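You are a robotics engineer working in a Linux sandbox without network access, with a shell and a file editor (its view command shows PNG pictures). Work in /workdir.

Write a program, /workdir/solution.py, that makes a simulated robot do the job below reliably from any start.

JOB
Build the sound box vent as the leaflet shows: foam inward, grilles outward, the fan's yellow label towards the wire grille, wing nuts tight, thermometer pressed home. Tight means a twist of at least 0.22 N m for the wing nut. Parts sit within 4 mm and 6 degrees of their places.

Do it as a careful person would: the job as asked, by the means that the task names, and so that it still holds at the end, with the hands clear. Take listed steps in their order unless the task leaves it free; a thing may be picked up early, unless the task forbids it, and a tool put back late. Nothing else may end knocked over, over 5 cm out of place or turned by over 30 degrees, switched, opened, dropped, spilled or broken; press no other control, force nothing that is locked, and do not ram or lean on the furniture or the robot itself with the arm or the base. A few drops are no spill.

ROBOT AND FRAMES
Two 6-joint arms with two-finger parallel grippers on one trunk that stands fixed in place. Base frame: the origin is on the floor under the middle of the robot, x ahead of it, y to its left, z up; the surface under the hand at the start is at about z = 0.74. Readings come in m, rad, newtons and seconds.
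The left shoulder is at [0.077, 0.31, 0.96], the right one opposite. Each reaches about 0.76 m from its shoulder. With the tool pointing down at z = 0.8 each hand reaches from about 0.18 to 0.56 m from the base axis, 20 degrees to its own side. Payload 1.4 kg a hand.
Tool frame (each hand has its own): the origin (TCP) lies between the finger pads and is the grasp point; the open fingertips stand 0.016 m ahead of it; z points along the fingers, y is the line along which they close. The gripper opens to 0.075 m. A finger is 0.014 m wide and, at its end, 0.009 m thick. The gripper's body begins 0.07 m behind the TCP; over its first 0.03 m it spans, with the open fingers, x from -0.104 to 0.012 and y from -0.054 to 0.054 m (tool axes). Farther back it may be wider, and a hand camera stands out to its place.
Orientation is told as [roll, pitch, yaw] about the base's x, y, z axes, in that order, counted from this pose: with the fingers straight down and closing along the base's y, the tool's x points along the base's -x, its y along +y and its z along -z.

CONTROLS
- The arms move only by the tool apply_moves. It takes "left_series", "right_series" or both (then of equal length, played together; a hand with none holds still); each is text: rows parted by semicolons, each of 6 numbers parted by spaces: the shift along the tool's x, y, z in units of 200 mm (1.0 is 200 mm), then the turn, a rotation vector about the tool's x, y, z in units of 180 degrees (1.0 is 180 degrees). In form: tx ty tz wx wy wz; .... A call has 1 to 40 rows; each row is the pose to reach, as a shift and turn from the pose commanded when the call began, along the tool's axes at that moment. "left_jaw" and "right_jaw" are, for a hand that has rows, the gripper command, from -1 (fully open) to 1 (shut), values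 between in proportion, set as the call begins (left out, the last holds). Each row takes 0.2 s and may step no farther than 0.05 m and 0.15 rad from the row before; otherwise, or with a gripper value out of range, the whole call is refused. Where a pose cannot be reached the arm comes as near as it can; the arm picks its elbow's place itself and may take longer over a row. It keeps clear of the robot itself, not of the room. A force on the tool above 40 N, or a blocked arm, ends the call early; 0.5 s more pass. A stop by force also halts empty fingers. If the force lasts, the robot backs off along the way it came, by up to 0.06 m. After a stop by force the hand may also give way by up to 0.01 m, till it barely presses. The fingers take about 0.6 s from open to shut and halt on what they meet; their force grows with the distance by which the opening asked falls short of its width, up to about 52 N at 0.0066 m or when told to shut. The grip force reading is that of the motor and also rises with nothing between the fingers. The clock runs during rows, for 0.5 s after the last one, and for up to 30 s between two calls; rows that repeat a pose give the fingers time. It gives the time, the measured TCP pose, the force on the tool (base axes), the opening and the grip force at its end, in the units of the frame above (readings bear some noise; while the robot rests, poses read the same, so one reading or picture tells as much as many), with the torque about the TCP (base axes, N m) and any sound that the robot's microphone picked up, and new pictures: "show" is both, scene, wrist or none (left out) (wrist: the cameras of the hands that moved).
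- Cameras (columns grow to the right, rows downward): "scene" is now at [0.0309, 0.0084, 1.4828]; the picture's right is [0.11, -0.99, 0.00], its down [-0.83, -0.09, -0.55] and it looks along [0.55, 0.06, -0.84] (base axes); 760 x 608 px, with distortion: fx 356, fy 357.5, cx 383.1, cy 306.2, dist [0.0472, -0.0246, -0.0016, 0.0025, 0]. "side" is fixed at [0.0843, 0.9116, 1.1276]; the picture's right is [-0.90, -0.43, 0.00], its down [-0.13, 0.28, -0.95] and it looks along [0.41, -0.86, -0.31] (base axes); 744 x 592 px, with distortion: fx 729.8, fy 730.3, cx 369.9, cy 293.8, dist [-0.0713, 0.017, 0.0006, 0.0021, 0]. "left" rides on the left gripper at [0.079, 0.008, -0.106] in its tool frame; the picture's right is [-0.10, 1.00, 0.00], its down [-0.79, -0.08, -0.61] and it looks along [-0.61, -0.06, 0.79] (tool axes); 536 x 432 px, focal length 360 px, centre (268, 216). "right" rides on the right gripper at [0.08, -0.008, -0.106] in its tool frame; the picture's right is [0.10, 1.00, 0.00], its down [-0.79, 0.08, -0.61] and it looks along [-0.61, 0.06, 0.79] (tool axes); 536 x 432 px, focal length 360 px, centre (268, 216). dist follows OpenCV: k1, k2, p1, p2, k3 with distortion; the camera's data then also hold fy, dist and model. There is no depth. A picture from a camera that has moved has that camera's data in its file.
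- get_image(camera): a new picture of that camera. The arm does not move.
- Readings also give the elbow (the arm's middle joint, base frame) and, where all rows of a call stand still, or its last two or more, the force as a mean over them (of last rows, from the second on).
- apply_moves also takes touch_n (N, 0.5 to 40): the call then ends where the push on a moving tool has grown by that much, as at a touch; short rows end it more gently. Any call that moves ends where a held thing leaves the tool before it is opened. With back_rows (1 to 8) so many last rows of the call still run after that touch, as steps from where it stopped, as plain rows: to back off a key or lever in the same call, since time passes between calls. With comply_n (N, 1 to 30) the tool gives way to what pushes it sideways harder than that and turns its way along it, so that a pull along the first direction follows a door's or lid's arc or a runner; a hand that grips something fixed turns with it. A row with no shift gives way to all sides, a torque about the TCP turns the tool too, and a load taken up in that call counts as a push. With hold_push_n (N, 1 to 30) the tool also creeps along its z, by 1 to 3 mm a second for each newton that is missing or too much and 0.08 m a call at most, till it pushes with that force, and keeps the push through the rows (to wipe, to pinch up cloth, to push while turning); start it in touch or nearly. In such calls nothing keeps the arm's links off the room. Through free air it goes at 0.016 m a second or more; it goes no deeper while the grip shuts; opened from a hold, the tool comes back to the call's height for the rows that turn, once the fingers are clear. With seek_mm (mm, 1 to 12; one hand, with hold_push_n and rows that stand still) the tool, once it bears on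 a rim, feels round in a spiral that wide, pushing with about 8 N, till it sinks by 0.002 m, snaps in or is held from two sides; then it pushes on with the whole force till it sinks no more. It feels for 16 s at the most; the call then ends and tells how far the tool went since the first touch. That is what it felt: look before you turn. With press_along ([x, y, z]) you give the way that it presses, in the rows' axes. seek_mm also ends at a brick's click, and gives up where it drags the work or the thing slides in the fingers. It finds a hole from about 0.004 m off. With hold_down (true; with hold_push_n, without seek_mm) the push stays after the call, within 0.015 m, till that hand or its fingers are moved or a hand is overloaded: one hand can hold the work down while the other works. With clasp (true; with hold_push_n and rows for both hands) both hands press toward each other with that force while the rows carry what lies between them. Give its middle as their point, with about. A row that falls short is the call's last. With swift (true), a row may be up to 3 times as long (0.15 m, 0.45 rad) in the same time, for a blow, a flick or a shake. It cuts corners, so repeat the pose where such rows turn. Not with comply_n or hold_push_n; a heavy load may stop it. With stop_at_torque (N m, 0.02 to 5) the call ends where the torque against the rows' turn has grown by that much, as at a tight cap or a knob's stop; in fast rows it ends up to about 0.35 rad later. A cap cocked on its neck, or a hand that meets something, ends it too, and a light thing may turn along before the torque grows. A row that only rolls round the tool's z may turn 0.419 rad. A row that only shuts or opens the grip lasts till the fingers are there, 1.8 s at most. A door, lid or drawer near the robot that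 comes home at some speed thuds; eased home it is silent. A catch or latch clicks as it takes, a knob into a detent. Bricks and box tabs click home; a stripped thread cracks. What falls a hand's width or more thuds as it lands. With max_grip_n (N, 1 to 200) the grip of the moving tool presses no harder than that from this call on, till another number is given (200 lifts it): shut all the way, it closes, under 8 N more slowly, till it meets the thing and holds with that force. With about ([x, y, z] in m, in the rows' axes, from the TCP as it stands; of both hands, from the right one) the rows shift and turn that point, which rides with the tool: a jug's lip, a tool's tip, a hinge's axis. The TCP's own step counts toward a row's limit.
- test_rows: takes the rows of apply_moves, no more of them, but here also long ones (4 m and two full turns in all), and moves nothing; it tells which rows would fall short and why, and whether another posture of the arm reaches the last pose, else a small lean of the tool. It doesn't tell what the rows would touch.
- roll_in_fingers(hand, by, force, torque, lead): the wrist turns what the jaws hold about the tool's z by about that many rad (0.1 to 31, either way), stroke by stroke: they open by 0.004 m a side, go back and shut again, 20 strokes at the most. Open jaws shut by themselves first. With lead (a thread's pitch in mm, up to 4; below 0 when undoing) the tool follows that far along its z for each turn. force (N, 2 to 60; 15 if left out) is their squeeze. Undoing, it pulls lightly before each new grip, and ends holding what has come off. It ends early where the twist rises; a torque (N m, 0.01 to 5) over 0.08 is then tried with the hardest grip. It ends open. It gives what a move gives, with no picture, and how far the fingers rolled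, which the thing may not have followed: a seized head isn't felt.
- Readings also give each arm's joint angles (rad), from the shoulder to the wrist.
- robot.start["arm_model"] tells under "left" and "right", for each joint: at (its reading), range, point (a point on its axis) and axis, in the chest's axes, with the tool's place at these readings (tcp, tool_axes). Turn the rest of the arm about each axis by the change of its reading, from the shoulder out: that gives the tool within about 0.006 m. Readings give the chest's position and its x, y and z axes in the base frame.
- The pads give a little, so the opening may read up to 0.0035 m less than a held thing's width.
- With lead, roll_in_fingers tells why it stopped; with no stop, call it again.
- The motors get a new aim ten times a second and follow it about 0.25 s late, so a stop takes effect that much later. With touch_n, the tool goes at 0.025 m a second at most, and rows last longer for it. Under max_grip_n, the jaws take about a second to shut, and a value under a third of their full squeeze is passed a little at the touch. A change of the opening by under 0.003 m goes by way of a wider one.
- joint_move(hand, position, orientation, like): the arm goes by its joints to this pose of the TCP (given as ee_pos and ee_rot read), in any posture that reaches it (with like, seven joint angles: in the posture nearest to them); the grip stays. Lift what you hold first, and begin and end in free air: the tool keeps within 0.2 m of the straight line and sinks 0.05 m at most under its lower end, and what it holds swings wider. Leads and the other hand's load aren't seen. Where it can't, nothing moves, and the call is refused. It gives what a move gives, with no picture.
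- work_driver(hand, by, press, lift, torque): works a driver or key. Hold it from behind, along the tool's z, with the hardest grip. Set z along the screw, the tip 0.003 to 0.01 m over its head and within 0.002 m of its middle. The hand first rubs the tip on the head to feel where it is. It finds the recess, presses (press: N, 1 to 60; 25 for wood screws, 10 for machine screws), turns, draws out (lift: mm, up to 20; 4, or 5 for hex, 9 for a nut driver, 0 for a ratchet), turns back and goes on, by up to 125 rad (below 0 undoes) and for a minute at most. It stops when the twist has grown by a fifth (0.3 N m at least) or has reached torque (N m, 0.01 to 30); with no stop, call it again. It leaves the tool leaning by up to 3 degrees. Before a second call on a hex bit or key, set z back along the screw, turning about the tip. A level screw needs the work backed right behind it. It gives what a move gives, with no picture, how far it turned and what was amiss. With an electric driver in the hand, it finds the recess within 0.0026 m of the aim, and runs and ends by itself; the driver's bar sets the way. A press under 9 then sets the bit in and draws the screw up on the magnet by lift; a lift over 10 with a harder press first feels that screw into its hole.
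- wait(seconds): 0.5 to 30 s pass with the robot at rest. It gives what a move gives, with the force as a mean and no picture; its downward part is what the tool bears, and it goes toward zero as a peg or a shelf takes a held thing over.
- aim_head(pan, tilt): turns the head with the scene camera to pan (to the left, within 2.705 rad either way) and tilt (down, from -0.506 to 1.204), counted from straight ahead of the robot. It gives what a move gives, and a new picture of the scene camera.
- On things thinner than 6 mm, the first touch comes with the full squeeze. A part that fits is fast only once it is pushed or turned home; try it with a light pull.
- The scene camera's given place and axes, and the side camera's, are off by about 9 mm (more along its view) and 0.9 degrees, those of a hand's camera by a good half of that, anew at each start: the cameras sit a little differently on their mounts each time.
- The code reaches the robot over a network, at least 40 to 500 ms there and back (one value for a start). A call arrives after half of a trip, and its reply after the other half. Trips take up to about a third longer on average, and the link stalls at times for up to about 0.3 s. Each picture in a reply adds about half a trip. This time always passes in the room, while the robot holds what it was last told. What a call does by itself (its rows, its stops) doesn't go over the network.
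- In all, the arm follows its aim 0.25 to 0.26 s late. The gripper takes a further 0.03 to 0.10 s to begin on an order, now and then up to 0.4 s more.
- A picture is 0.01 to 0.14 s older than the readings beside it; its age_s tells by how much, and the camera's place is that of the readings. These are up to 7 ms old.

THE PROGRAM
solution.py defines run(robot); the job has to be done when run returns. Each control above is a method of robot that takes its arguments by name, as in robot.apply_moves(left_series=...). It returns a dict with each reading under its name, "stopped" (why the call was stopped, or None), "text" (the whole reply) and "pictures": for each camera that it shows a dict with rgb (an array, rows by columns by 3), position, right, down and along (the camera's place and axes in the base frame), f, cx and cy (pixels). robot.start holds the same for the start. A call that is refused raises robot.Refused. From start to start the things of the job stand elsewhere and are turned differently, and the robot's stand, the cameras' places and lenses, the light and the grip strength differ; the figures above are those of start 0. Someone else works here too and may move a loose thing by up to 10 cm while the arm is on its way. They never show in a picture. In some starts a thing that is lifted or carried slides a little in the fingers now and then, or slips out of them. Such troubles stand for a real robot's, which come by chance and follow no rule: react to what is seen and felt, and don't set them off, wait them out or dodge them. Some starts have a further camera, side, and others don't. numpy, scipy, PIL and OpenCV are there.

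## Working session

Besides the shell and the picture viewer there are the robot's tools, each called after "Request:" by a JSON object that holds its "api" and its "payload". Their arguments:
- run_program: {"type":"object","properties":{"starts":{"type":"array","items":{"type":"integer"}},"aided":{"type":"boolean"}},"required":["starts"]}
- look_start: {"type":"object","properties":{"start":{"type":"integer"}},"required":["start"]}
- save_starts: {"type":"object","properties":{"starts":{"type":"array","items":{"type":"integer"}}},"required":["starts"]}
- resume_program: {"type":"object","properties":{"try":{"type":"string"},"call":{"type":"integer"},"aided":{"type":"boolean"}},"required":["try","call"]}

Start 0 reads:
t: 0.0
left_ee_pos: [0.2671, 0.4536, 0.9989]
left_ee_rot: [0.0, 0.005, 0.01]
left_wrist_force: [-0.6, 0.5, 0.3]
left_wrist_torque: [0.01, -0.03, -0.02]
left_grip_width: 0.0748
left_grasp_force: 0.0
left_joint angles: [-0.548, 0.091, 0.0, 1.656, 1.4, 1.574, -0.539]
left_elbow: [0.0973, 0.319, 1.2246]
right_ee_pos: [0.3175, -0.5304, 0.9607]
right_ee_rot: [-0.009, -0.011, -0.012]
right_wrist_force: [0.0, 0.6, -0.2]
right_wrist_torque: [-0.01, -0.01, -0.03]
right_grip_width: 0.075
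right_grasp_force: 0.1
right_joint angles: [-0.653, 0.407, 0.0, 1.408, 1.312, 1.571, -0.641]
right_elbow: [0.1603, -0.3763, 1.2018]
chest position: [-0.0001, 0.0, 0.9601]
chest axes: [[1.0, 0.0, 0.0], [0.0, 1.0, 0.0], [0.0, 0.0, 1.0]]
head pan, tilt: [0.108, 0.99]
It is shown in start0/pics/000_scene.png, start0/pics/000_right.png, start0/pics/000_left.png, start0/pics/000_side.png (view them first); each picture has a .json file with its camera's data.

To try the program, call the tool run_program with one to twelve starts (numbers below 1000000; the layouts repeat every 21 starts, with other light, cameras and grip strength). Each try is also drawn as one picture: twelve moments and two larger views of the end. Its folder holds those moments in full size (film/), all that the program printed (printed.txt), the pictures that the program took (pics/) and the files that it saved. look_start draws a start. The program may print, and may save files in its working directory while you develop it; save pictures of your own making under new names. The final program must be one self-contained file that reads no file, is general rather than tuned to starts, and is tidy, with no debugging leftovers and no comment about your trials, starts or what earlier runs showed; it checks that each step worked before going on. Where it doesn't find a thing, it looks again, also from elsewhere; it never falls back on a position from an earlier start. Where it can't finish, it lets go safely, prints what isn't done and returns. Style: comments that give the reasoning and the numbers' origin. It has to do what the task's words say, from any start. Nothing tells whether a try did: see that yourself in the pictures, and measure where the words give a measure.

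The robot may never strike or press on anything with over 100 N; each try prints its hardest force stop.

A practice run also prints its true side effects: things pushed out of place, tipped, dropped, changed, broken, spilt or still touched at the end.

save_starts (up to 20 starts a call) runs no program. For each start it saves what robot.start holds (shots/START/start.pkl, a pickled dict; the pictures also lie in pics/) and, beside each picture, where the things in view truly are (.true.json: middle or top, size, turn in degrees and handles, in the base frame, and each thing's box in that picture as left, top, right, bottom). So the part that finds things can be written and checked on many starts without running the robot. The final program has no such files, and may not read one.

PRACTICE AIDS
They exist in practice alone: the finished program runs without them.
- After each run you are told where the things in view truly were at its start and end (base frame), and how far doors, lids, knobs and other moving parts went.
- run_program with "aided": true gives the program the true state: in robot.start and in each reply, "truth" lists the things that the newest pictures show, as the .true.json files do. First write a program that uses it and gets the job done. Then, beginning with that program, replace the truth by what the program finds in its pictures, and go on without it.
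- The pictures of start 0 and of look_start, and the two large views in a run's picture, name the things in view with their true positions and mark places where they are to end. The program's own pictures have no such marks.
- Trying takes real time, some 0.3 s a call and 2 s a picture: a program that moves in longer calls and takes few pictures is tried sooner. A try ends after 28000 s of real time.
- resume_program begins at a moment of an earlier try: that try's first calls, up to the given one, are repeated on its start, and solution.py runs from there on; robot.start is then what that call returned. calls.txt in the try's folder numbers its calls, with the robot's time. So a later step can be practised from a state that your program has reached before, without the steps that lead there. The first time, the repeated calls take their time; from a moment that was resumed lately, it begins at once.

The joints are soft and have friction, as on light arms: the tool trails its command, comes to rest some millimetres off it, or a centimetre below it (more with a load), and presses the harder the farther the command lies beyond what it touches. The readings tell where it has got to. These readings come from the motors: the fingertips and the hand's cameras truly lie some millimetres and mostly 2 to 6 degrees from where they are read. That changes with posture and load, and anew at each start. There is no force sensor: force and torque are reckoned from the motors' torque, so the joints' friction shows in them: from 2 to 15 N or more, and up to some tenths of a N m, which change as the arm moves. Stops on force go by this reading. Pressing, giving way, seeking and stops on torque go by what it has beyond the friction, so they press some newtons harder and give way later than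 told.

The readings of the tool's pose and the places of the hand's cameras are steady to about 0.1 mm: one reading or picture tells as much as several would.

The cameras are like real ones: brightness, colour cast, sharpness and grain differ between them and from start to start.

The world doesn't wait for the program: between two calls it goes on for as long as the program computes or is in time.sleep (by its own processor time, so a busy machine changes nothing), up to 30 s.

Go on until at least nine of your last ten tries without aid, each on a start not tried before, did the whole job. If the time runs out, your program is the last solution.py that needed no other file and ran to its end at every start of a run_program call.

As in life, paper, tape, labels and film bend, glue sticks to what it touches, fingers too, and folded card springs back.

```bash
cd /workdir; ls -laR . | head -50; for f in start0/pics/*.json; do echo $f; cat $f; echo; done; nproc; free -g; python3 -V; pip list 2>/dev/null
```

```text
.:
total 16
drwxr-xr-x  4 agent agent 4096 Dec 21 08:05 .
drwxr-xr-x 22 root  root  4096 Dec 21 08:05 ..
drwxr-xr-x  2 agent agent 4096 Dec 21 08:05 pics
drwxr-xr-x  3 agent agent 4096 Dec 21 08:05 start0

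./pics:
total 8
drwxr-xr-x 2 agent agent 4096 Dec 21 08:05 .
drwxr-xr-x 4 agent agent 4096 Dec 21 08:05 ..

./start0:
total 12
drwxr-xr-x 3 agent agent 4096 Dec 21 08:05 .
drwxr-xr-x 4 agent agent 4096 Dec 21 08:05 ..
drwxr-xr-x 2 agent agent 4096 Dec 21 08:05 pics

./start0/pics:
total 1820
drwxr-xr-x 2 agent agent   4096 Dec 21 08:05 .
drwxr-xr-x 3 agent agent   4096 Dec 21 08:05 ..
-rw-r--r-- 1 agent agent    199 Jan  1  1970 000_left.json
-rw-r--r-- 1 agent agent 304719 Jan  1  1970 000_left.png
-rw-r--r-- 1 agent agent    199 Jan  1  1970 000_right.json
-rw-r--r-- 1 agent agent 290914 Jan  1  1970 000_right.png
-rw-r--r-- 1 agent agent    277 Jan  1  1970 000_scene.json
-rw-r--r-- 1 agent agent 613288 Jan  1  1970 000_scene.png
-rw-r--r-- 1 agent agent    276 Jan  1  1970 000_side.json
-rw-r--r-- 1 agent agent 620648 Jan  1  1970 000_side.png
start0/pics/000_left.json
{"position": [0.1894, 0.4604, 1.1052], "right": [0.088, 0.9961, -0.0023], "down": [0.7908, -0.0684, 0.6082], "along": [0.6058, -0.0553, -0.7937], "f": 360.5, "cx": 268.0, "cy": 216.0, "age_s": 0.029}
start0/pics/000_right.json
{"position": [0.2365, -0.5364, 1.0661], "right": [-0.0842, 0.9964, -0.0113], "down": [0.7812, 0.073, 0.6199], "along": [0.6186, 0.0433, -0.7845], "f": 360.5, "cx": 268.0, "cy": 216.0, "age_s": 0.029}
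start0/pics/000_scene.json
{"position": [0.0309, 0.0084, 1.4828], "right": [0.1085, -0.9941, 0.0], "down": [-0.8312, -0.0907, -0.5485], "along": [0.5452, 0.0595, -0.8362], "f": 356.0, "cx": 383.1, "cy": 306.2, "fy": 357.5, "dist": [0.0472, -0.0246, -0.0016, 0.0025, 0], "model": "radial", "age_s": 0.038}
start0/pics/000_side.json
{"position": [0.0843, 0.9116, 1.1276], "right": [-0.9016, -0.4326, 0.0], "down": [-0.1348, 0.2809, -0.9502], "along": [0.4111, -0.8567, -0.3116], "f": 729.8, "cx": 369.9, "cy": 293.8, "fy": 730.3, "dist": [-0.0713, 0.017, 0.0006, 0.0021, 0], "model": "radial", "age_s": 0.088}
2
               total        used        free      shared  buff/cache   available
Mem:               3           0           3           0           0           3
Swap:              0           0           0
Python 3.13.15
```

View /workdir/start0/pics/000_scene.png

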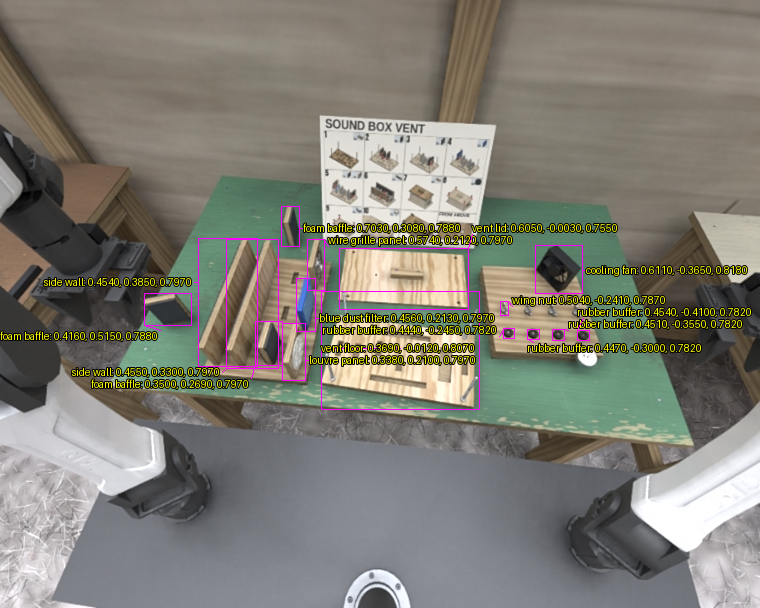

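View /workdir/start0/pics/000_right.png

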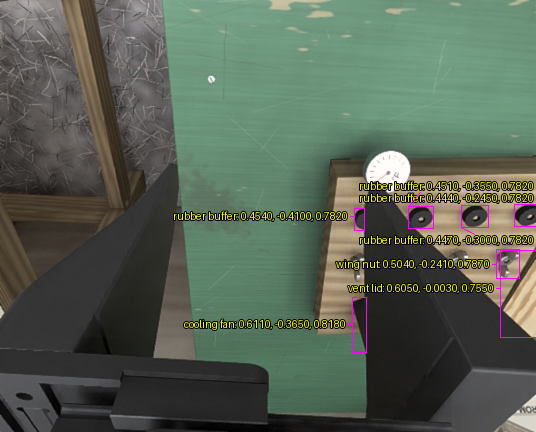

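View /workdir/start0/pics/000_left.png

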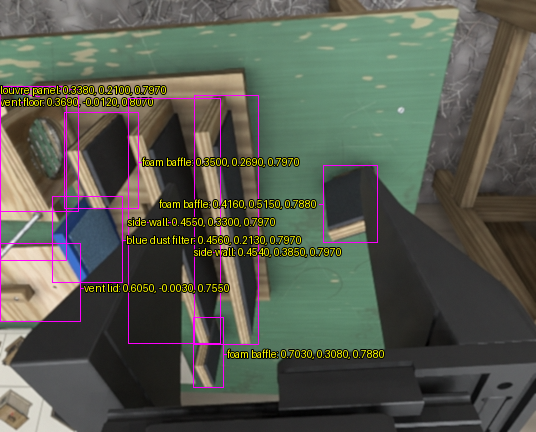

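View /workdir/start0/pics/000_side.png

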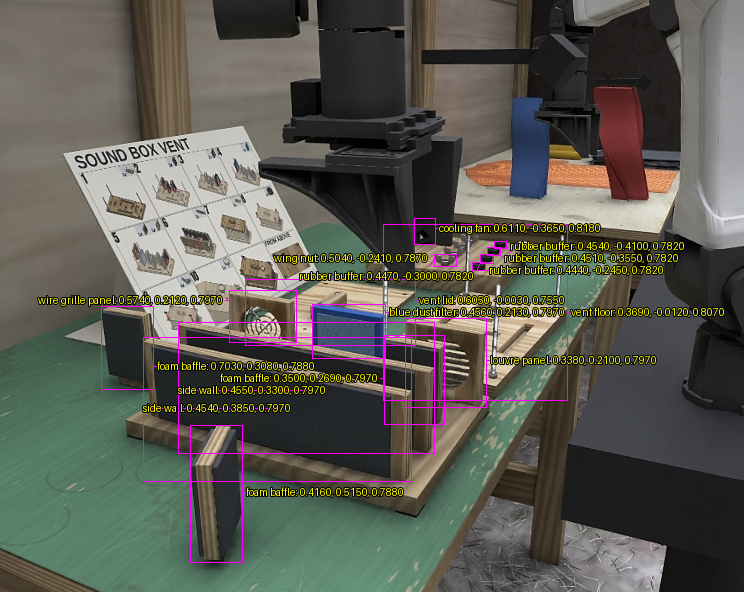

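Request:
{"api": "save_starts", "payload": {"starts": [0,1,2,3,4,5,6,7,8,9,10,11,12,13,14,15,16,17,18,19]}}

```text
shots/0: start.pkl, pics/000_scene.true.json, pics/000_right.true.json, pics/000_left.true.json, pics/000_side.true.json
shots/1: start.pkl, pics/000_scene.true.json, pics/000_right.true.json, pics/000_left.true.json, pics/000_side.true.json
shots/2: start.pkl, pics/000_scene.true.json, pics/000_right.true.json, pics/000_left.true.json, pics/000_side.true.json
shots/3: start.pkl, pics/000_scene.true.json, pics/000_right.true.json, pics/000_left.true.json, pics/000_side.true.json
shots/4: start.pkl, pics/000_scene.true.json, pics/000_right.true.json, pics/000_left.true.json, pics/000_side.true.json
shots/5: start.pkl, pics/000_scene.true.json, pics/000_right.true.json, pics/000_left.true.json, pics/000_side.true.json
shots/6: start.pkl, pics/000_scene.true.json, pics/000_right.true.json, pics/000_left.true.json, pics/000_side.true.json
shots/7: start.pkl, pics/000_scene.true.json, pics/000_right.true.json, pics/000_left.true.json, pics/000_side.true.json
shots/8: start.pkl, pics/000_scene.true.json, pics/000_right.true.json, pics/000_left.true.json, pics/000_side.true.json
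shots/9: start.pkl, pics/000_scene.true.json, pics/000_right.true.json, pics/000_left.true.json, pics/000_side.true.json
shots/10: start.pkl, pics/000_scene.true.json, pics/000_right.true.json, pics/000_left.true.json, pics/000_side.true.json
shots/11: start.pkl, pics/000_scene.true.json, pics/000_right.true.json, pics/000_left.true.json, pics/000_side.true.json
shots/12: start.pkl, pics/000_scene.true.json, pics/000_right.true.json, pics/000_left.true.json, pics/000_side.true.json
shots/13: start.pkl, pics/000_scene.true.json, pics/000_right.true.json, pics/000_left.true.json, pics/000_side.true.json
shots/14: start.pkl, pics/000_scene.true.json, pics/000_right.true.json, pics/000_left.true.json, pics/000_side.true.json
shots/15: start.pkl, pics/000_scene.true.json, pics/000_right.true.json, pics/000_left.true.json, pics/000_side.true.json
shots/16: start.pkl, pics/000_scene.true.json, pics/000_right.true.json, pics/000_left.true.json, pics/000_side.true.json
shots/17: start.pkl, pics/000_scene.true.json, pics/000_right.true.json, pics/000_left.true.json, pics/000_side.true.json
shots/18: start.pkl, pics/000_scene.true.json, pics/000_right.true.json, pics/000_left.true.json, pics/000_side.true.json
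shots/19: start.pkl, pics/000_scene.true.json, pics/000_right.true.json, pics/000_left.true.json, pics/000_side.true.json
```

```bash
cd /workdir; cat shots/0/pics/000_scene.true.json; echo; ls shots/0/pics; python3 -c "
import pickle
d=pickle.load(open('shots/0/start.pkl','rb'))
for k,v in d.items():
    if k=='pictures':
        for c,p in v.items(): print(c,{a:(b.shape if a=='rgb' else b) for a,b in p.items()})
    else: print(k,':',v)
"
```

```text
{"time_s": 0.0, "things": [{"name": "vent floor", "centre": [0.369, -0.012, 0.807], "size": [0.32, 0.17, 0.134], "yaw": -93.0, "tilt": 0, "foot_top_z": [0.74, 0.874], "box": [321, 291, 479, 409]}, {"name": "side wall", "centre": [0.454, 0.385, 0.797], "size": [0.292, 0.016, 0.096], "yaw": 1.0, "tilt": 0, "foot_top_z": [0.749, 0.845], "box": [198, 238, 257, 366]}, {"name": "side wall", "centre": [0.455, 0.33, 0.797], "size": [0.292, 0.016, 0.096], "yaw": 1.0, "tilt": 0, "foot_top_z": [0.749, 0.845], "box": [226, 239, 278, 368]}, {"name": "foam baffle", "centre": [0.35, 0.269, 0.797], "size": [0.06, 0.021, 0.096], "yaw": 1.0, "tilt": 0, "foot_top_z": [0.749, 0.845], "box": [255, 321, 282, 365]}, {"name": "foam baffle", "centre": [0.703, 0.308, 0.788], "size": [0.06, 0.021, 0.096], "yaw": 3.0, "tilt": 0, "foot_top_z": [0.74, 0.836], "box": [281, 206, 299, 246]}, {"name": "foam baffle", "centre": [0.416, 0.515, 0.788], "size": [0.06, 0.021, 0.096], "yaw": -68.0, "tilt": 0, "foot_top_z": [0.74, 0.836], "box": [144, 293, 191, 325]}, {"name": "louvre panel", "centre": [0.338, 0.21, 0.797], "size": [0.088, 0.015, 0.096], "yaw": 1.0, "tilt": 0, "foot_top_z": [0.749, 0.845], "box": [282, 323, 305, 380]}, {"name": "wire grille panel", "centre": [0.574, 0.212, 0.797], "size": [0.088, 0.015, 0.096], "yaw": 1.0, "tilt": 0, "foot_top_z":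 [0.749, 0.845], "box": [307, 239, 324, 290]}, {"name": "blue dust filter", "centre": [0.456, 0.213, 0.797], "size": [0.088, 0.012, 0.096], "yaw": 1.0, "tilt": 0, "foot_top_z": [0.749, 0.845], "box": [296, 278, 315, 331]}, {"name": "cooling fan", "centre": [0.611, -0.365, 0.818], "size": [0.08, 0.025, 0.08], "yaw": 33.0, "tilt": 0, "foot_top_z": [0.778, 0.858], "box": [535, 245, 582, 293]}, {"name": "vent lid", "centre": [0.605, -0.003, 0.755], "size": [0.32, 0.17, 0.031], "yaw": 92.0, "tilt": 0, "foot_top_z": [0.74, 0.771], "box": [339, 248, 468, 309]}, {"name": "rubber buffer", "centre": [0.444, -0.245, 0.782], "size": [0.022, 0.021, 0.009], "yaw": -86.0, "tilt": 0, "foot_top_z": [0.778, 0.787], "box": [503, 328, 514, 338]}, {"name": "rubber buffer", "centre": [0.447, -0.3, 0.782], "size": [0.022, 0.021, 0.009], "yaw": -86.0, "tilt": 0, "foot_top_z": [0.778, 0.787], "box": [527, 329, 539, 339]}, {"name": "rubber buffer", "centre": [0.451, -0.355, 0.782], "size": [0.022, 0.021, 0.009], "yaw": -86.0, "tilt": 0, "foot_top_z": [0.778, 0.787], "box": [552, 329, 564, 340]}, {"name": "rubber buffer", "centre": [0.454, -0.41, 0.782], "size": [0.022, 0.021, 0.009], "yaw": -86.0, "tilt": 0, "foot_top_z": [0.778, 0.787], "box": [577, 330, 589, 340]}, {"name": "wing nut", "centre": [0.504, -0.241, 0.787], "size": [0.037, 0.015, 0.018], "yaw": 4.0, "tilt": 0, "foot_top_z": [0.778, 0.796], "box": [500, 301, 508, 315]}]}
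000_left.json
000_left.png
000_left.true.json
000_right.json
000_right.png
000_right.true.json
000_scene.json
000_scene.png
000_scene.true.json
000_side.json
000_side.png
000_side.true.json
stopped : None
text : t: 0.0
left_ee_pos: [0.2671, 0.4536, 0.9989]
left_ee_rot: [0.0, 0.005, 0.01]
left_wrist_force: [-0.6, 0.5, 0.3]
left_wrist_torque: [0.01, -0.03, -0.02]
left_grip_width: 0.0748
left_grasp_force: 0.0
left_joint angles: [-0.548, 0.091, 0.0, 1.656, 1.4, 1.574, -0.539]
left_elbow: [0.0973, 0.319, 1.2246]
right_ee_pos: [0.3175, -0.5304, 0.9607]
right_ee_rot: [-0.009, -0.011, -0.012]
right_wrist_force: [0.0, 0.6, -0.2]
right_wrist_torque: [-0.01, -0.01, -0.03]
right_grip_width: 0.075
right_grasp_force: 0.1
right_joint angles: [-0.653, 0.407, 0.0, 1.408, 1.312, 1.571, -0.641]
right_elbow: [0.1603, -0.3763, 1.2018]
chest position: [-0.0001, 0.0, 0.9601]
chest axes: [[1.0, 0.0, 0.0], [0.0, 1.0, 0.0], [0.0, 0.0, 1.0]]
head pan, tilt: [0.108, 0.99]
t : 0.0
left_ee_pos : [0.2671, 0.4536, 0.9989]
left_ee_rot : [0.0, 0.005, 0.01]
left_wrist_force : [-0.6, 0.5, 0.3]
left_wrist_torque : [0.01, -0.03, -0.02]
left_grip_width : 0.0748
left_grasp_force : 0.0
left_joint angles : [-0.548, 0.091, 0.0, 1.656, 1.4, 1.574, -0.539]
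left_elbow : [0.0973, 0.319, 1.2246]
right_ee_pos : [0.3175, -0.5304, 0.9607]
right_ee_rot : [-0.009, -0.011, -0.012]
right_wrist_force : [0.0, 0.6, -0.2]
right_wrist_torque : [-0.01, -0.01, -0.03]
right_grip_width : 0.075
right_grasp_force : 0.1
right_joint angles : [-0.653, 0.407, 0.0, 1.408, 1.312, 1.571, -0.641]
right_elbow : [0.1603, -0.3763, 1.2018]
chest position : [-0.0001, 0.0, 0.9601]
chest axes : [[1.0, 0.0, 0.0], [0.0, 1.0, 0.0], [0.0, 0.0, 1.0]]
head pan, tilt : [0.108, 0.99]
scene {'position': array([0.0309, 0.0084, 1.4828]), 'right': array([ 0.1085, -0.9941,  0.    ]), 'down': array([-0.8312, -0.0907, -0.5485]), 'along': array([ 0.5452,  0.0595, -0.8362]), 'f': 356.0, 'cx': 383.1, 'cy': 306.2, 'fy': 357.5, 'dist': array([ 0.0472, -0.0246, -0.0016,  0.0025,  0.    ]), 'model': 'radial', 'age_s': 0.038, 'rgb': (608, 760, 3)}
right {'position': array([ 0.2365, -0.5364,  1.0661]), 'right': array([-0.0842,  0.9964, -0.0113]), 'down': array([0.7812, 0.073 , 0.6199]), 'along': array([ 0.6186,  0.0433, -0.7845]), 'f': 360.5, 'cx': 268.0, 'cy': 216.0, 'age_s': 0.029, 'rgb': (432, 536, 3)}
left {'position': array([0.1894, 0.4604, 1.1052]), 'right': array([ 0.088 ,  0.9961, -0.0023]), 'down': array([ 0.7908, -0.0684,  0.6082]), 'along': array([ 0.6058, -0.0553, -0.7937]), 'f': 360.5, 'cx': 268.0, 'cy': 216.0, 'age_s': 0.029, 'rgb': (432, 536, 3)}
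side {'position': array([0.0843, 0.9116, 1.1276]), 'right': array([-0.9016, -0.4326,  0.    ]), 'down': array([-0.1348,  0.2809, -0.9502]), 'along': array([ 0.4111, -0.8567, -0.3116]), 'f': 729.8, 'cx': 369.9, 'cy': 293.8, 'fy': 730.3, 'dist': array([-0.0713,  0.017 ,  0.0006,  0.0021,  0.    ]), 'model': 'radial', 'age_s': 0.088, 'rgb': (592, 744, 3)}
arm_model : {'left': {'at': [-0.54838, 0.09023, 0.0, 1.65702, 1.39906, 1.57376, -0.53878], 'range': [[-2.58309, 3.01942], [-1.53589, 2.05949], [0.0, 0.0], [0.03491, 3.05433], [-1.53589, 1.53589], [0.03491, 3.10669], [-2.05949, 2.05949]], 'point': [[0.06, 0.3, -0.0409], [0.0771, 0.3104, 0.0], [0.0771, 0.3104, 0.0], [0.0974, 0.3228, 0.2629], [0.3122, 0.454, 0.279], [0.3456, 0.4745, 0.2048], [0.3117, 0.4539, 0.1697]], 'axis': [[0.0, 0.0, -1.0], [-0.5213, 0.8534, 0.0], [0.0, 0.0, 0.0], [-0.5213, 0.8534, 0.0], [-0.5213, 0.8534, 0.0], [0.8534, 0.5213, -0.0047], [0.0055, 0.0, 1.0]], 'slides': [False, False, False, False, False, False, False], 'tcp': [0.267, 0.4535, 0.0389], 'tool_axes': [[-0.9999, -0.0097, 0.0055], [-0.0097, 1.0, 0.0001], [-0.0055, 0.0, -1.0]]}, 'right': {'at': [-0.65328, 0.40596, 0.0, 1.409, 1.31319, 1.57132, -0.64036], 'range': [[-2.58309, 3.01942], [-1.53589, 2.05949], [0.0, 0.0], [0.03491, 3.05433], [-1.53589, 1.53589], [0.03491, 3.10669], [-2.05949, 2.05949]], 'point': [[0.06, -0.3, -0.0409], [0.0759, -0.3121, 0.0], [0.0759, -0.3121, 0.0], [0.1587, -0.3755, 0.2425], [0.359, -0.5288, 0.2415], [0.3911, -0.5535, 0.1681], [0.3601, -0.5298, 0.1323]], 'axis': [[0.0, 0.0, 1.0], [0.6078, 0.7941, 0.0], [0.0, 0.0, 0.0], [0.6078, 0.7941, 0.0], [0.6078, 0.7941, 0.0], [-0.794, 0.6078, -0.0135], [0.0104, -0.0087, -0.9999]], 'slides': [False, False, False, False, False, False, False], 'tcp': [0.3175, -0.5303, 0.0008], 'tool_axes':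 [[-0.9999, 0.013, -0.0105], [0.0131, 0.9999, -0.0085], [0.0104, -0.0087, -0.9999]]}}
```

View /workdir/shots/0/pics/000_scene.png

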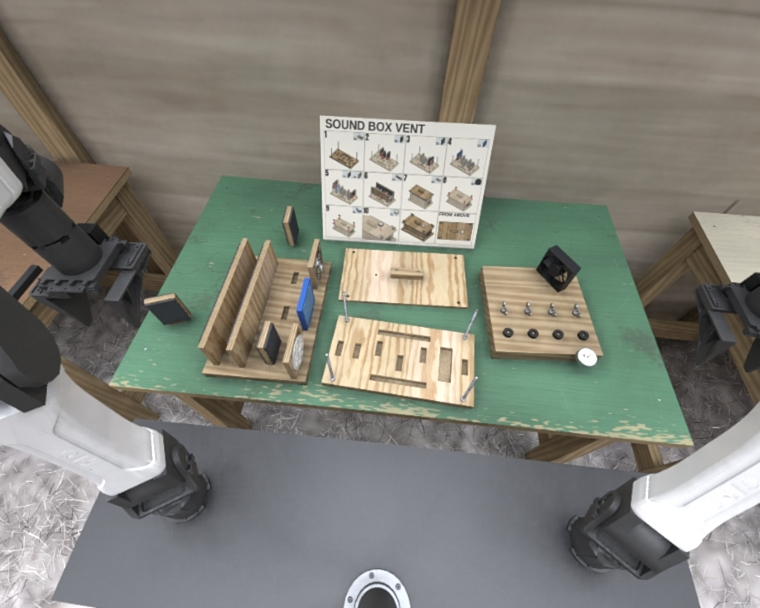

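```bash
cd /workdir; mkdir -p tmp; cat > tmp/montage.py <<'E'
import cv2, numpy as np, sys
ims=[]
for s in range(20):
    im=cv2.imread(f'shots/{s}/pics/000_scene.png')
    print(s, im.shape)
    im=cv2.resize(im,(760,608))[90:450,90:700].copy()
    cv2.putText(im,str(s),(10,30),0,1,(0,0,255),2)
    ims.append(im)
for k in range(0,20,9):
    sub=ims[k:k+9]
    while len(sub)<9: sub.append(np.zeros_like(ims[0]))
    cv2.imwrite(f'tmp/m{k//9}.png',np.vstack([np.hstack(sub[i:i+3]) for i in (0,3,6)]))
E
python3 tmp/montage.py; python3 - <<'E'
import json
for s in range(20):
    d=json.load(open(f'/workdir/shots/{s}/pics/000_scene.true.json'))
    print('==',s)
    print('; '.join(f"{t['name']} {t['centre']} {t['yaw']:.0f}" for t in d['things'] if t['name'] not in('rubber buffer',)))
E
```

```text
0 (608, 760, 3)
1 (608, 760, 3)
2 (608, 760, 3)
3 (608, 760, 3)
4 (608, 760, 3)
5 (608, 760, 3)
6 (608, 760, 3)
7 (608, 760, 3)
8 (608, 760, 3)
9 (608, 760, 3)
10 (608, 760, 3)
11 (608, 760, 3)
12 (608, 760, 3)
13 (608, 760, 3)
14 (608, 760, 3)
15 (608, 760, 3)
16 (608, 760, 3)
17 (608, 760, 3)
18 (608, 760, 3)
19 (608, 760, 3)
== 0
vent floor [0.369, -0.012, 0.807] -93; side wall [0.454, 0.385, 0.797] 1; side wall [0.455, 0.33, 0.797] 1; foam baffle [0.35, 0.269, 0.797] 1; foam baffle [0.703, 0.308, 0.788] 3; foam baffle [0.416, 0.515, 0.788] -68; louvre panel [0.338, 0.21, 0.797] 1; wire grille panel [0.574, 0.212, 0.797] 1; blue dust filter [0.456, 0.213, 0.797] 1; cooling fan [0.611, -0.365, 0.818] 33; vent lid [0.605, -0.003, 0.755] 92; wing nut [0.504, -0.241, 0.787] 4
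== 1
vent floor [0.434, 0.05, 0.807] -88; side wall [0.566, 0.445, 0.797] -7; side wall [0.56, 0.391, 0.797] -7; foam baffle [0.448, 0.343, 0.797] -7; foam baffle [0.552, 0.331, 0.797] -7; foam baffle [0.595, 0.533, 0.788] 147; louvre panel [0.428, 0.287, 0.797] -7; wire grille panel [0.663, 0.259, 0.797] -7; blue dust filter [0.546, 0.274, 0.797] -7; cooling fan [0.58, -0.194, 0.818] 165; vent lid [0.64, 0.05, 0.755] -90; wing nut [0.477, -0.172, 0.787] 2
== 2
vent floor [0.385, -0.1, 0.807] -90; side wall [0.46, 0.297, 0.797] 0; side wall [0.46, 0.242, 0.797] 0; foam baffle [0.518, 0.386, 0.788] -151; foam baffle [0.653, 0.12, 0.788] 93; foam baffle [0.322, 0.086, 0.788] 1; louvre panel [0.342, 0.123, 0.797] 0; wire grille panel [0.578, 0.123, 0.797] 0; blue dust filter [0.46, 0.125, 0.797] 0; cooling fan [0.509, -0.355, 0.818] 28; vent lid [0.585, -0.098, 0.755] -93; wing nut [0.438, -0.316, 0.787] -3
== 3
vent floor [0.385, 0.1, 0.807] -90; side wall [0.479, 0.474, 0.797] 0; side wall [0.479, 0.419, 0.797] 0; foam baffle [0.374, 0.359, 0.797] 0; foam baffle [0.479, 0.359, 0.797] 0; foam baffle [0.371, 0.603, 0.788] 18; louvre panel [0.361, 0.3, 0.797] 0; wire grille panel [0.597, 0.3, 0.797] 0; blue dust filter [0.479, 0.302, 0.797] 0; cooling fan [0.439, -0.204, 0.818] -77; vent lid [0.59, 0.1, 0.755] -90; wing nut [0.381, -0.121, 0.787] 0
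== 4
vent floor [0.471, 0.109, 0.807] -86; side wall [0.57, 0.496, 0.797] 1; side wall [0.572, 0.441, 0.797] 1; foam baffle [0.468, 0.379, 0.797] 1; foam baffle [0.572, 0.603, 0.788] 20; foam baffle [0.678, 0.383, 0.797] 1; louvre panel [0.456, 0.32, 0.797] 1; wire grille panel [0.692, 0.325, 0.797] 1; blue dust filter [0.574, 0.324, 0.797] 1; cooling fan [0.592, -0.201, 0.818] -151; vent lid [0.671, 0.107, 0.755] -89; wing nut [0.519, -0.119, 0.787] -6
== 5
vent floor [0.433, -0.01, 0.807] -86; side wall [0.567, 0.387, 0.797] 1; side wall [0.568, 0.332, 0.797] 1; foam baffle [0.378, 0.477, 0.788] -40; foam baffle [0.568, 0.272, 0.797] 1; foam baffle [0.645, 0.472, 0.788] 84; louvre panel [0.451, 0.212, 0.797] 1; wire grille panel [0.687, 0.214, 0.797] 1; blue dust filter [0.569, 0.215, 0.797] 1; cooling fan [0.523, -0.412, 0.818] 86; vent lid [0.661, 0.007, 0.755] -87; wing nut [0.436, -0.273, 0.787] -1
== 6
vent floor [0.461, 0.033, 0.807] -90; side wall [0.565, 0.436, 0.797] -1; side wall [0.563, 0.381, 0.797] -1; foam baffle [0.457, 0.323, 0.797] -1; foam baffle [0.433, 0.516, 0.788] -34; foam baffle [0.621, 0.557, 0.788] 16; louvre panel [0.442, 0.265, 0.797] -1; wire grille panel [0.678, 0.259, 0.797] -1; blue dust filter [0.56, 0.264, 0.797] -1; cooling fan [0.57, -0.203, 0.818] 113; vent lid [0.707, 0.044, 0.755] -94; wing nut [0.477, -0.189, 0.787] 0
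== 7
vent floor [0.495, -0.028, 0.807] -90; side wall [0.56, 0.347, 0.797] 0; side wall [0.56, 0.292, 0.797] 0; foam baffle [0.656, 0.424, 0.788] 8; foam baffle [0.435, 0.438, 0.788] 168; foam baffle [0.79, 0.237, 0.788] 150; louvre panel [0.442, 0.173, 0.797] 0; wire grille panel [0.678, 0.173, 0.797] 0; blue dust filter [0.56, 0.175, 0.797] 0; cooling fan [0.568, -0.386, 0.818] 11; vent lid [0.698, -0.047, 0.755] -86; wing nut [0.493, -0.27, 0.787] -5
== 8
vent floor [0.484, -0.036, 0.807] -90; side wall [0.566, 0.34, 0.797] 1; side wall [0.567, 0.285, 0.797] 1; foam baffle [0.373, 0.241, 0.788] 115; foam baffle [0.568, 0.224, 0.797] 1; foam baffle [0.783, 0.193, 0.788] -102; louvre panel [0.451, 0.164, 0.797] 1; wire grille panel [0.687, 0.167, 0.797] 1; blue dust filter [0.569, 0.167, 0.797] 1; cooling fan [0.535, -0.297, 0.818] -91; vent lid [0.699, -0.058, 0.755] -96; wing nut [0.49, -0.284, 0.787] -5
== 9
vent floor [0.377, -0.087, 0.807] -81; side wall [0.45, 0.382, 0.797] -1; side wall [0.45, 0.327, 0.797] -1; foam baffle [0.344, 0.268, 0.797] -1; foam baffle [0.675, 0.266, 0.75] 89; foam baffle [0.554, 0.266, 0.797] -1; louvre panel [0.33, 0.209, 0.797] -1; wire grille panel [0.566, 0.207, 0.797] -1; blue dust filter [0.448, 0.21, 0.797] -1; cooling fan [0.47, -0.463, 0.818] -116; vent lid [0.59, -0.05, 0.755] -90; wing nut [0.381, -0.322, 0.787] -1
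== 10
vent floor [0.408, 0.112, 0.807] -92; side wall [0.51, 0.497, 0.797] 0; side wall [0.51, 0.442, 0.797] 0; foam baffle [0.405, 0.382, 0.797] 0; foam baffle [0.431, 0.572, 0.788] -13; foam baffle [0.781, 0.354, 0.788] 19; louvre panel [0.392, 0.323, 0.797] 0; wire grille panel [0.628, 0.323, 0.797] 0; blue dust filter [0.51, 0.325, 0.797] 0; cooling fan [0.547, -0.162, 0.818] 10; vent lid [0.66, 0.121, 0.755] -90; wing nut [0.455, -0.135, 0.787] 10
== 11
vent floor [0.443, 0.062, 0.807] -92; side wall [0.543, 0.496, 0.797] -1; side wall [0.542, 0.441, 0.797] -1; foam baffle [0.435, 0.383, 0.797] -1; foam baffle [0.579, 0.577, 0.788] 48; foam baffle [0.645, 0.378, 0.797] -1; louvre panel [0.421, 0.325, 0.797] -1; wire grille panel [0.657, 0.319, 0.797] -1; blue dust filter [0.539, 0.324, 0.797] -1; cooling fan [0.368, -0.255, 0.818] -167; vent lid [0.636, 0.105, 0.755] -89; wing nut [0.451, -0.174, 0.787] -6
== 12
vent floor [0.456, -0.028, 0.807] -90; side wall [0.568, 0.41, 0.797] 2; side wall [0.57, 0.355, 0.797] 2; foam baffle [0.467, 0.292, 0.797] 2; foam baffle [0.572, 0.295, 0.797] 2; foam baffle [0.504, 0.492, 0.788] -69; louvre panel [0.455, 0.233, 0.797] 2; wire grille panel [0.691, 0.24, 0.797] 2; blue dust filter [0.573, 0.238, 0.797] 2; cooling fan [0.431, -0.265, 0.752] 91; vent lid [0.691, -0.003, 0.755] -87; wing nut [0.581, -0.254, 0.787] -3
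== 13
vent floor [0.374, -0.063, 0.807] -83; side wall [0.448, 0.345, 0.797] 0; side wall [0.448, 0.29, 0.797] 0; foam baffle [0.343, 0.229, 0.797] 0; foam baffle [0.448, 0.23, 0.797] 0; foam baffle [0.373, 0.434, 0.788] -8; louvre panel [0.331, 0.171, 0.797] 0; wire grille panel [0.567, 0.173, 0.797] 0; blue dust filter [0.449, 0.173, 0.797] 0; cooling fan [0.548, -0.375, 0.818] -6; vent lid [0.587, -0.055, 0.755] -92; wing nut [0.468, -0.324, 0.787] -6
== 14
vent floor [0.354, -0.087, 0.807] -91; side wall [0.502, 0.338, 0.797] -1; side wall [0.501, 0.283, 0.797] -1; foam baffle [0.329, 0.408, 0.788] -5; foam baffle [0.5, 0.223, 0.797] -1; foam baffle [0.531, 0.414, 0.788] -25; louvre panel [0.381, 0.167, 0.797] -1; wire grille panel [0.617, 0.163, 0.797] -1; blue dust filter [0.499, 0.166, 0.797] -1; cooling fan [0.493, -0.426, 0.818] -47; vent lid [0.624, -0.06, 0.755] -90; wing nut [0.401, -0.304, 0.787] -1
== 15
vent floor [0.376, -0.026, 0.807] -92; side wall [0.444, 0.444, 0.797] 2; side wall [0.445, 0.389, 0.797] 2; foam baffle [0.342, 0.325, 0.797] 2; foam baffle [0.686, 0.307, 0.788] 175; foam baffle [0.657, 0.243, 0.788] 91; louvre panel [0.331, 0.267, 0.797] 2; wire grille panel [0.567, 0.273, 0.797] 2; blue dust filter [0.449, 0.271, 0.797] 2; cooling fan [0.449, -0.264, 0.818] 122; vent lid [0.59, 0.0, 0.755] -90; wing nut [0.374, -0.254, 0.787] 3
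== 16
vent floor [0.435, 0.05, 0.807] -90; side wall [0.539, 0.433, 0.797] 3; side wall [0.542, 0.378, 0.797] 3; foam baffle [0.495, 0.511, 0.788] -176; foam baffle [0.546, 0.318, 0.797] 3; foam baffle [0.612, 0.525, 0.788] -131; louvre panel [0.431, 0.253, 0.797] 3; wire grille panel [0.667, 0.266, 0.797] 3; blue dust filter [0.549, 0.261, 0.797] 3; cooling fan [0.509, -0.18, 0.818] 124; vent lid [0.64, 0.05, 0.755] -90; wing nut [0.438, -0.173, 0.787] 4
== 17
vent floor [0.373, -0.006, 0.807] -92; side wall [0.46, 0.397, 0.797] 0; side wall [0.46, 0.342, 0.797] 0; foam baffle [0.355, 0.282, 0.797] 0; foam baffle [0.567, 0.497, 0.788] 87; foam baffle [0.446, 0.186, 0.788] -6; louvre panel [0.342, 0.223, 0.797] 0; wire grille panel [0.578, 0.223, 0.797] 0; blue dust filter [0.46, 0.225, 0.797] 0; cooling fan [0.488, -0.395, 0.818] 143; vent lid [0.59, 0.0, 0.755] -90; wing nut [0.408, -0.275, 0.787] -7
== 18
vent floor [0.48, -0.092, 0.807] -84; side wall [0.571, 0.299, 0.797] -2; side wall [0.569, 0.244, 0.797] -2; foam baffle [0.362, 0.139, 0.788] -88; foam baffle [0.567, 0.184, 0.797] -2; foam baffle [0.612, 0.41, 0.788] -88; louvre panel [0.447, 0.13, 0.797] -2; wire grille panel [0.683, 0.122, 0.797] -2; blue dust filter [0.565, 0.127, 0.797] -2; cooling fan [0.616, -0.328, 0.818] -103; vent lid [0.707, -0.105, 0.755] -91; wing nut [0.515, -0.358, 0.787] 17
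== 19
vent floor [0.461, 0.094, 0.807] 93; side wall [0.545, 0.517, 0.797] 1; side wall [0.546, 0.462, 0.797] 1; foam baffle [0.442, 0.4, 0.797] 1; foam baffle [0.521, 0.605, 0.788] 24; foam baffle [0.778, 0.342, 0.788] 64; louvre panel [0.431, 0.341, 0.797] 1; wire grille panel [0.666, 0.346, 0.797] 1; blue dust filter [0.548, 0.345, 0.797] 1; cooling fan [0.603, -0.208, 0.818] 6; vent lid [0.705, 0.12, 0.755] -92; wing nut [0.514, -0.175, 0.787] 6
```

View /workdir/tmp/m0.png

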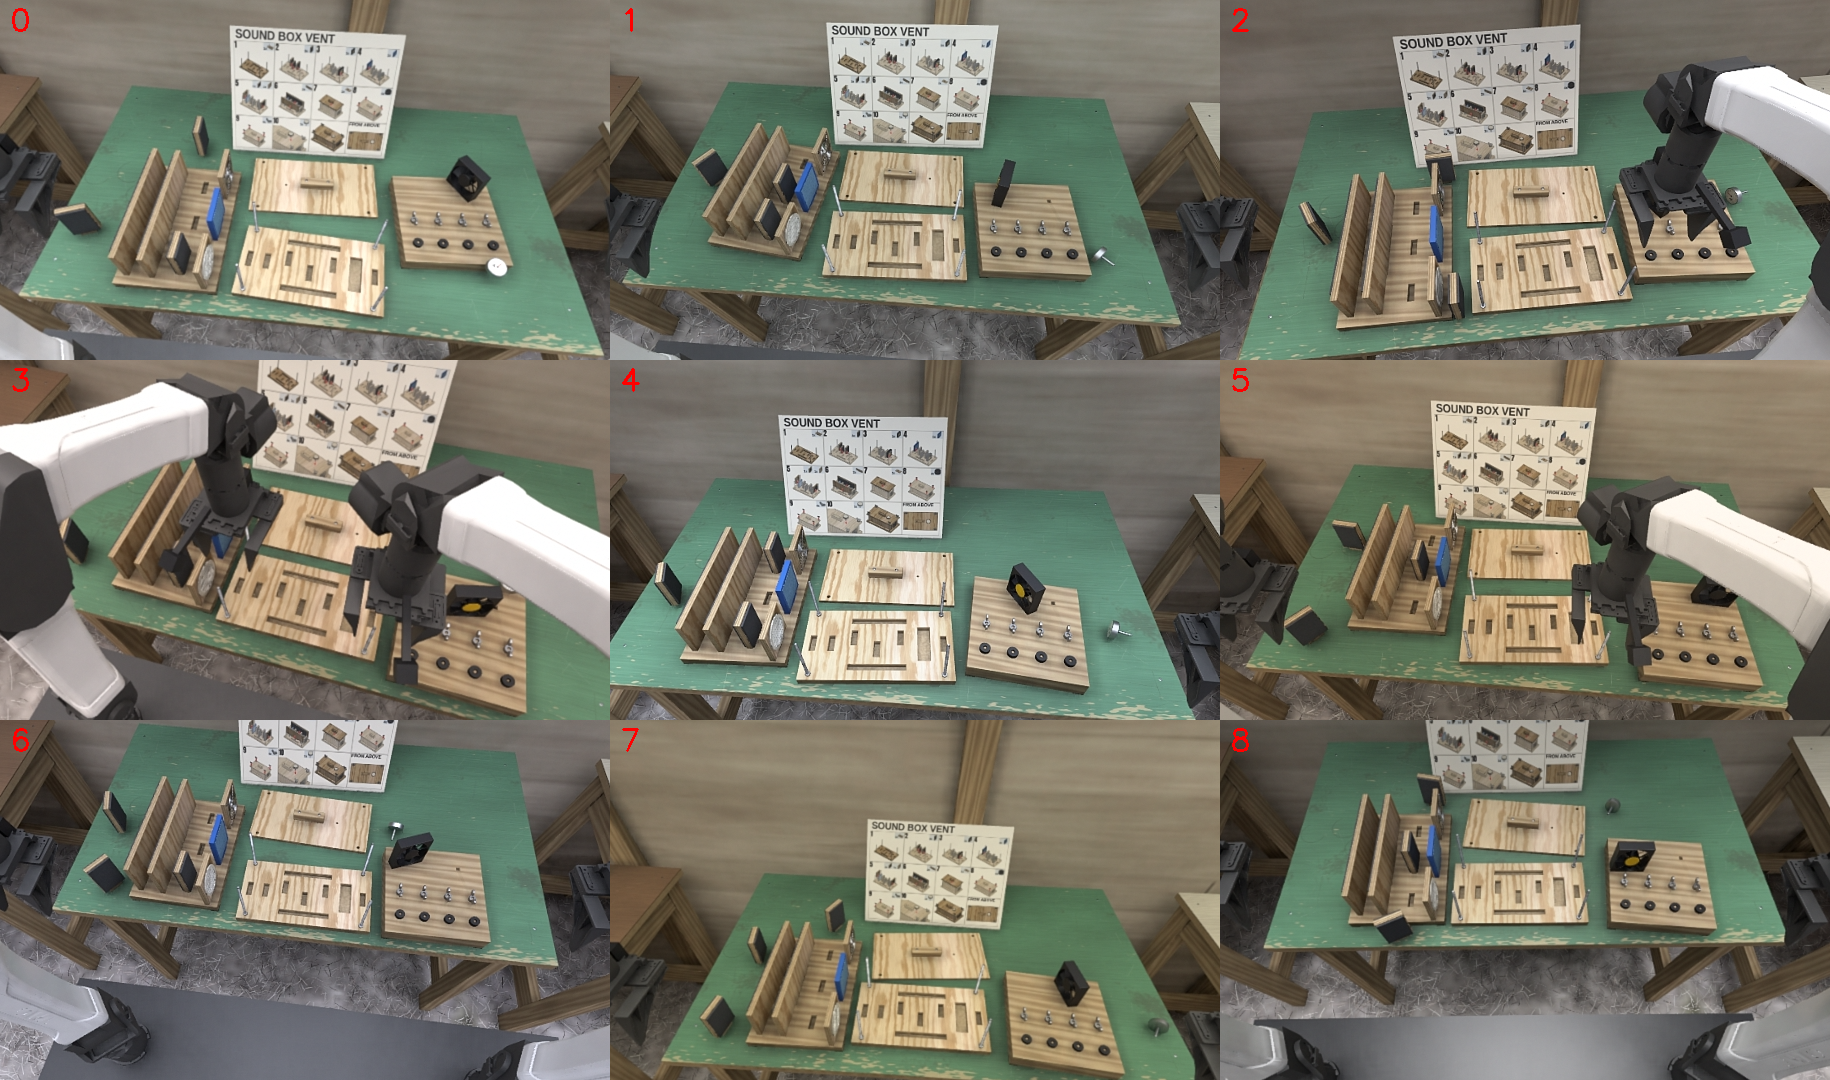

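View /workdir/tmp/m1.png

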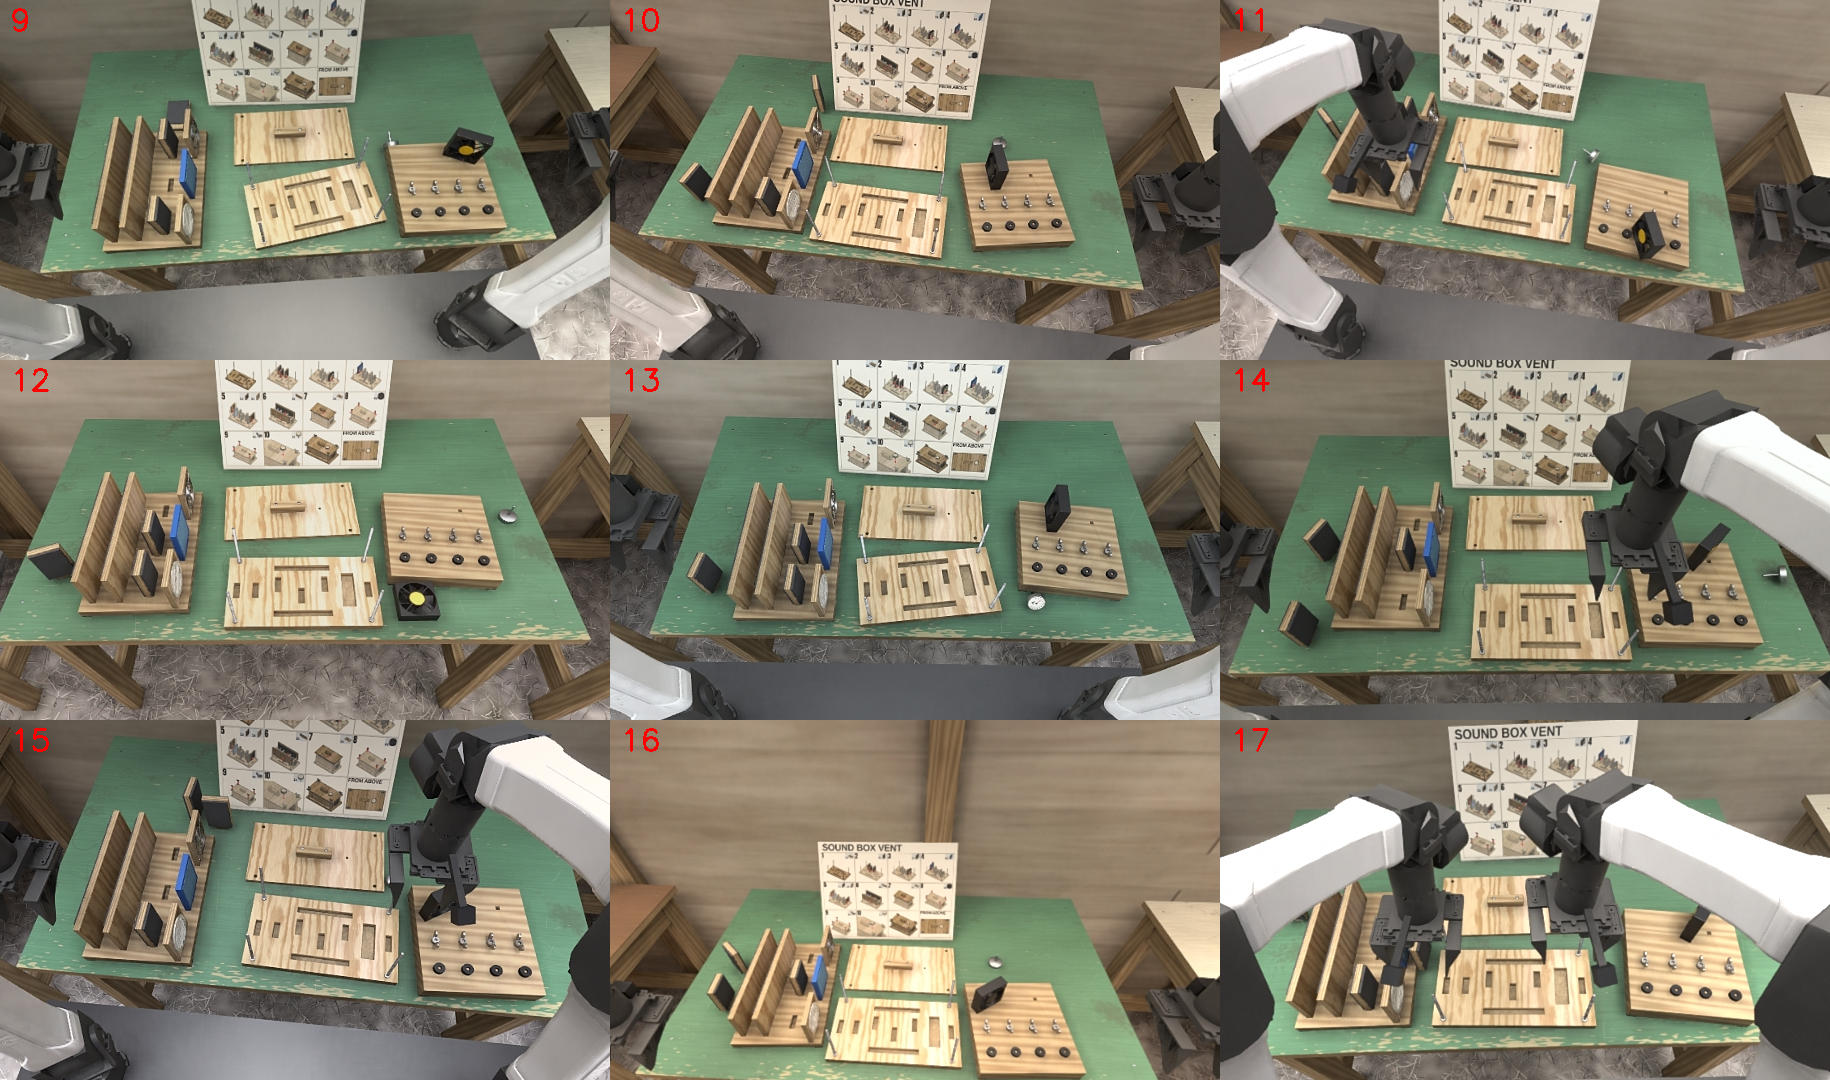

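Request:
{"api": "save_starts", "payload": {"starts": [20,21,22,23,24,25,26,27,28,29,30,31,32,33,34,35,36,37,38,39]}}

```text
shots/20: start.pkl, pics/000_scene.true.json, pics/000_right.true.json, pics/000_left.true.json, pics/000_side.true.json
shots/21: start.pkl, pics/000_scene.true.json, pics/000_right.true.json, pics/000_left.true.json, pics/000_side.true.json
shots/22: start.pkl, pics/000_scene.true.json, pics/000_right.true.json, pics/000_left.true.json, pics/000_side.true.json
shots/23: start.pkl, pics/000_scene.true.json, pics/000_right.true.json, pics/000_left.true.json, pics/000_side.true.json
shots/24: start.pkl, pics/000_scene.true.json, pics/000_right.true.json, pics/000_left.true.json, pics/000_side.true.json
shots/25: start.pkl, pics/000_scene.true.json, pics/000_right.true.json, pics/000_left.true.json, pics/000_side.true.json
shots/26: start.pkl, pics/000_scene.true.json, pics/000_right.true.json, pics/000_left.true.json, pics/000_side.true.json
shots/27: start.pkl, pics/000_scene.true.json, pics/000_right.true.json, pics/000_left.true.json, pics/000_side.true.json
shots/28: start.pkl, pics/000_scene.true.json, pics/000_right.true.json, pics/000_left.true.json, pics/000_side.true.json
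shots/29: start.pkl, pics/000_scene.true.json, pics/000_right.true.json, pics/000_left.true.json, pics/000_side.true.json
shots/30: start.pkl, pics/000_scene.true.json, pics/000_right.true.json, pics/000_left.true.json, pics/000_side.true.json
shots/31: start.pkl, pics/000_scene.true.json, pics/000_right.true.json, pics/000_left.true.json, pics/000_side.true.json
shots/32: start.pkl, pics/000_scene.true.json, pics/000_right.true.json, pics/000_left.true.json, pics/000_side.true.json
shots/33: start.pkl, pics/000_scene.true.json, pics/000_right.true.json, pics/000_left.true.json, pics/000_side.true.json
shots/34: start.pkl, pics/000_scene.true.json, pics/000_right.true.json, pics/000_left.true.json, pics/000_side.true.json
shots/35: start.pkl, pics/000_scene.true.json, pics/000_right.true.json, pics/000_left.true.json, pics/000_side.true.json
shots/36: start.pkl, pics/000_scene.true.json, pics/000_right.true.json, pics/000_left.true.json, pics/000_side.true.json
shots/37: start.pkl, pics/000_scene.true.json, pics/000_right.true.json, pics/000_left.true.json, pics/000_side.true.json
shots/38: start.pkl, pics/000_scene.true.json, pics/000_right.true.json, pics/000_left.true.json, pics/000_side.true.json
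shots/39: start.pkl, pics/000_scene.true.json, pics/000_right.true.json, pics/000_left.true.json, pics/000_side.true.json
```

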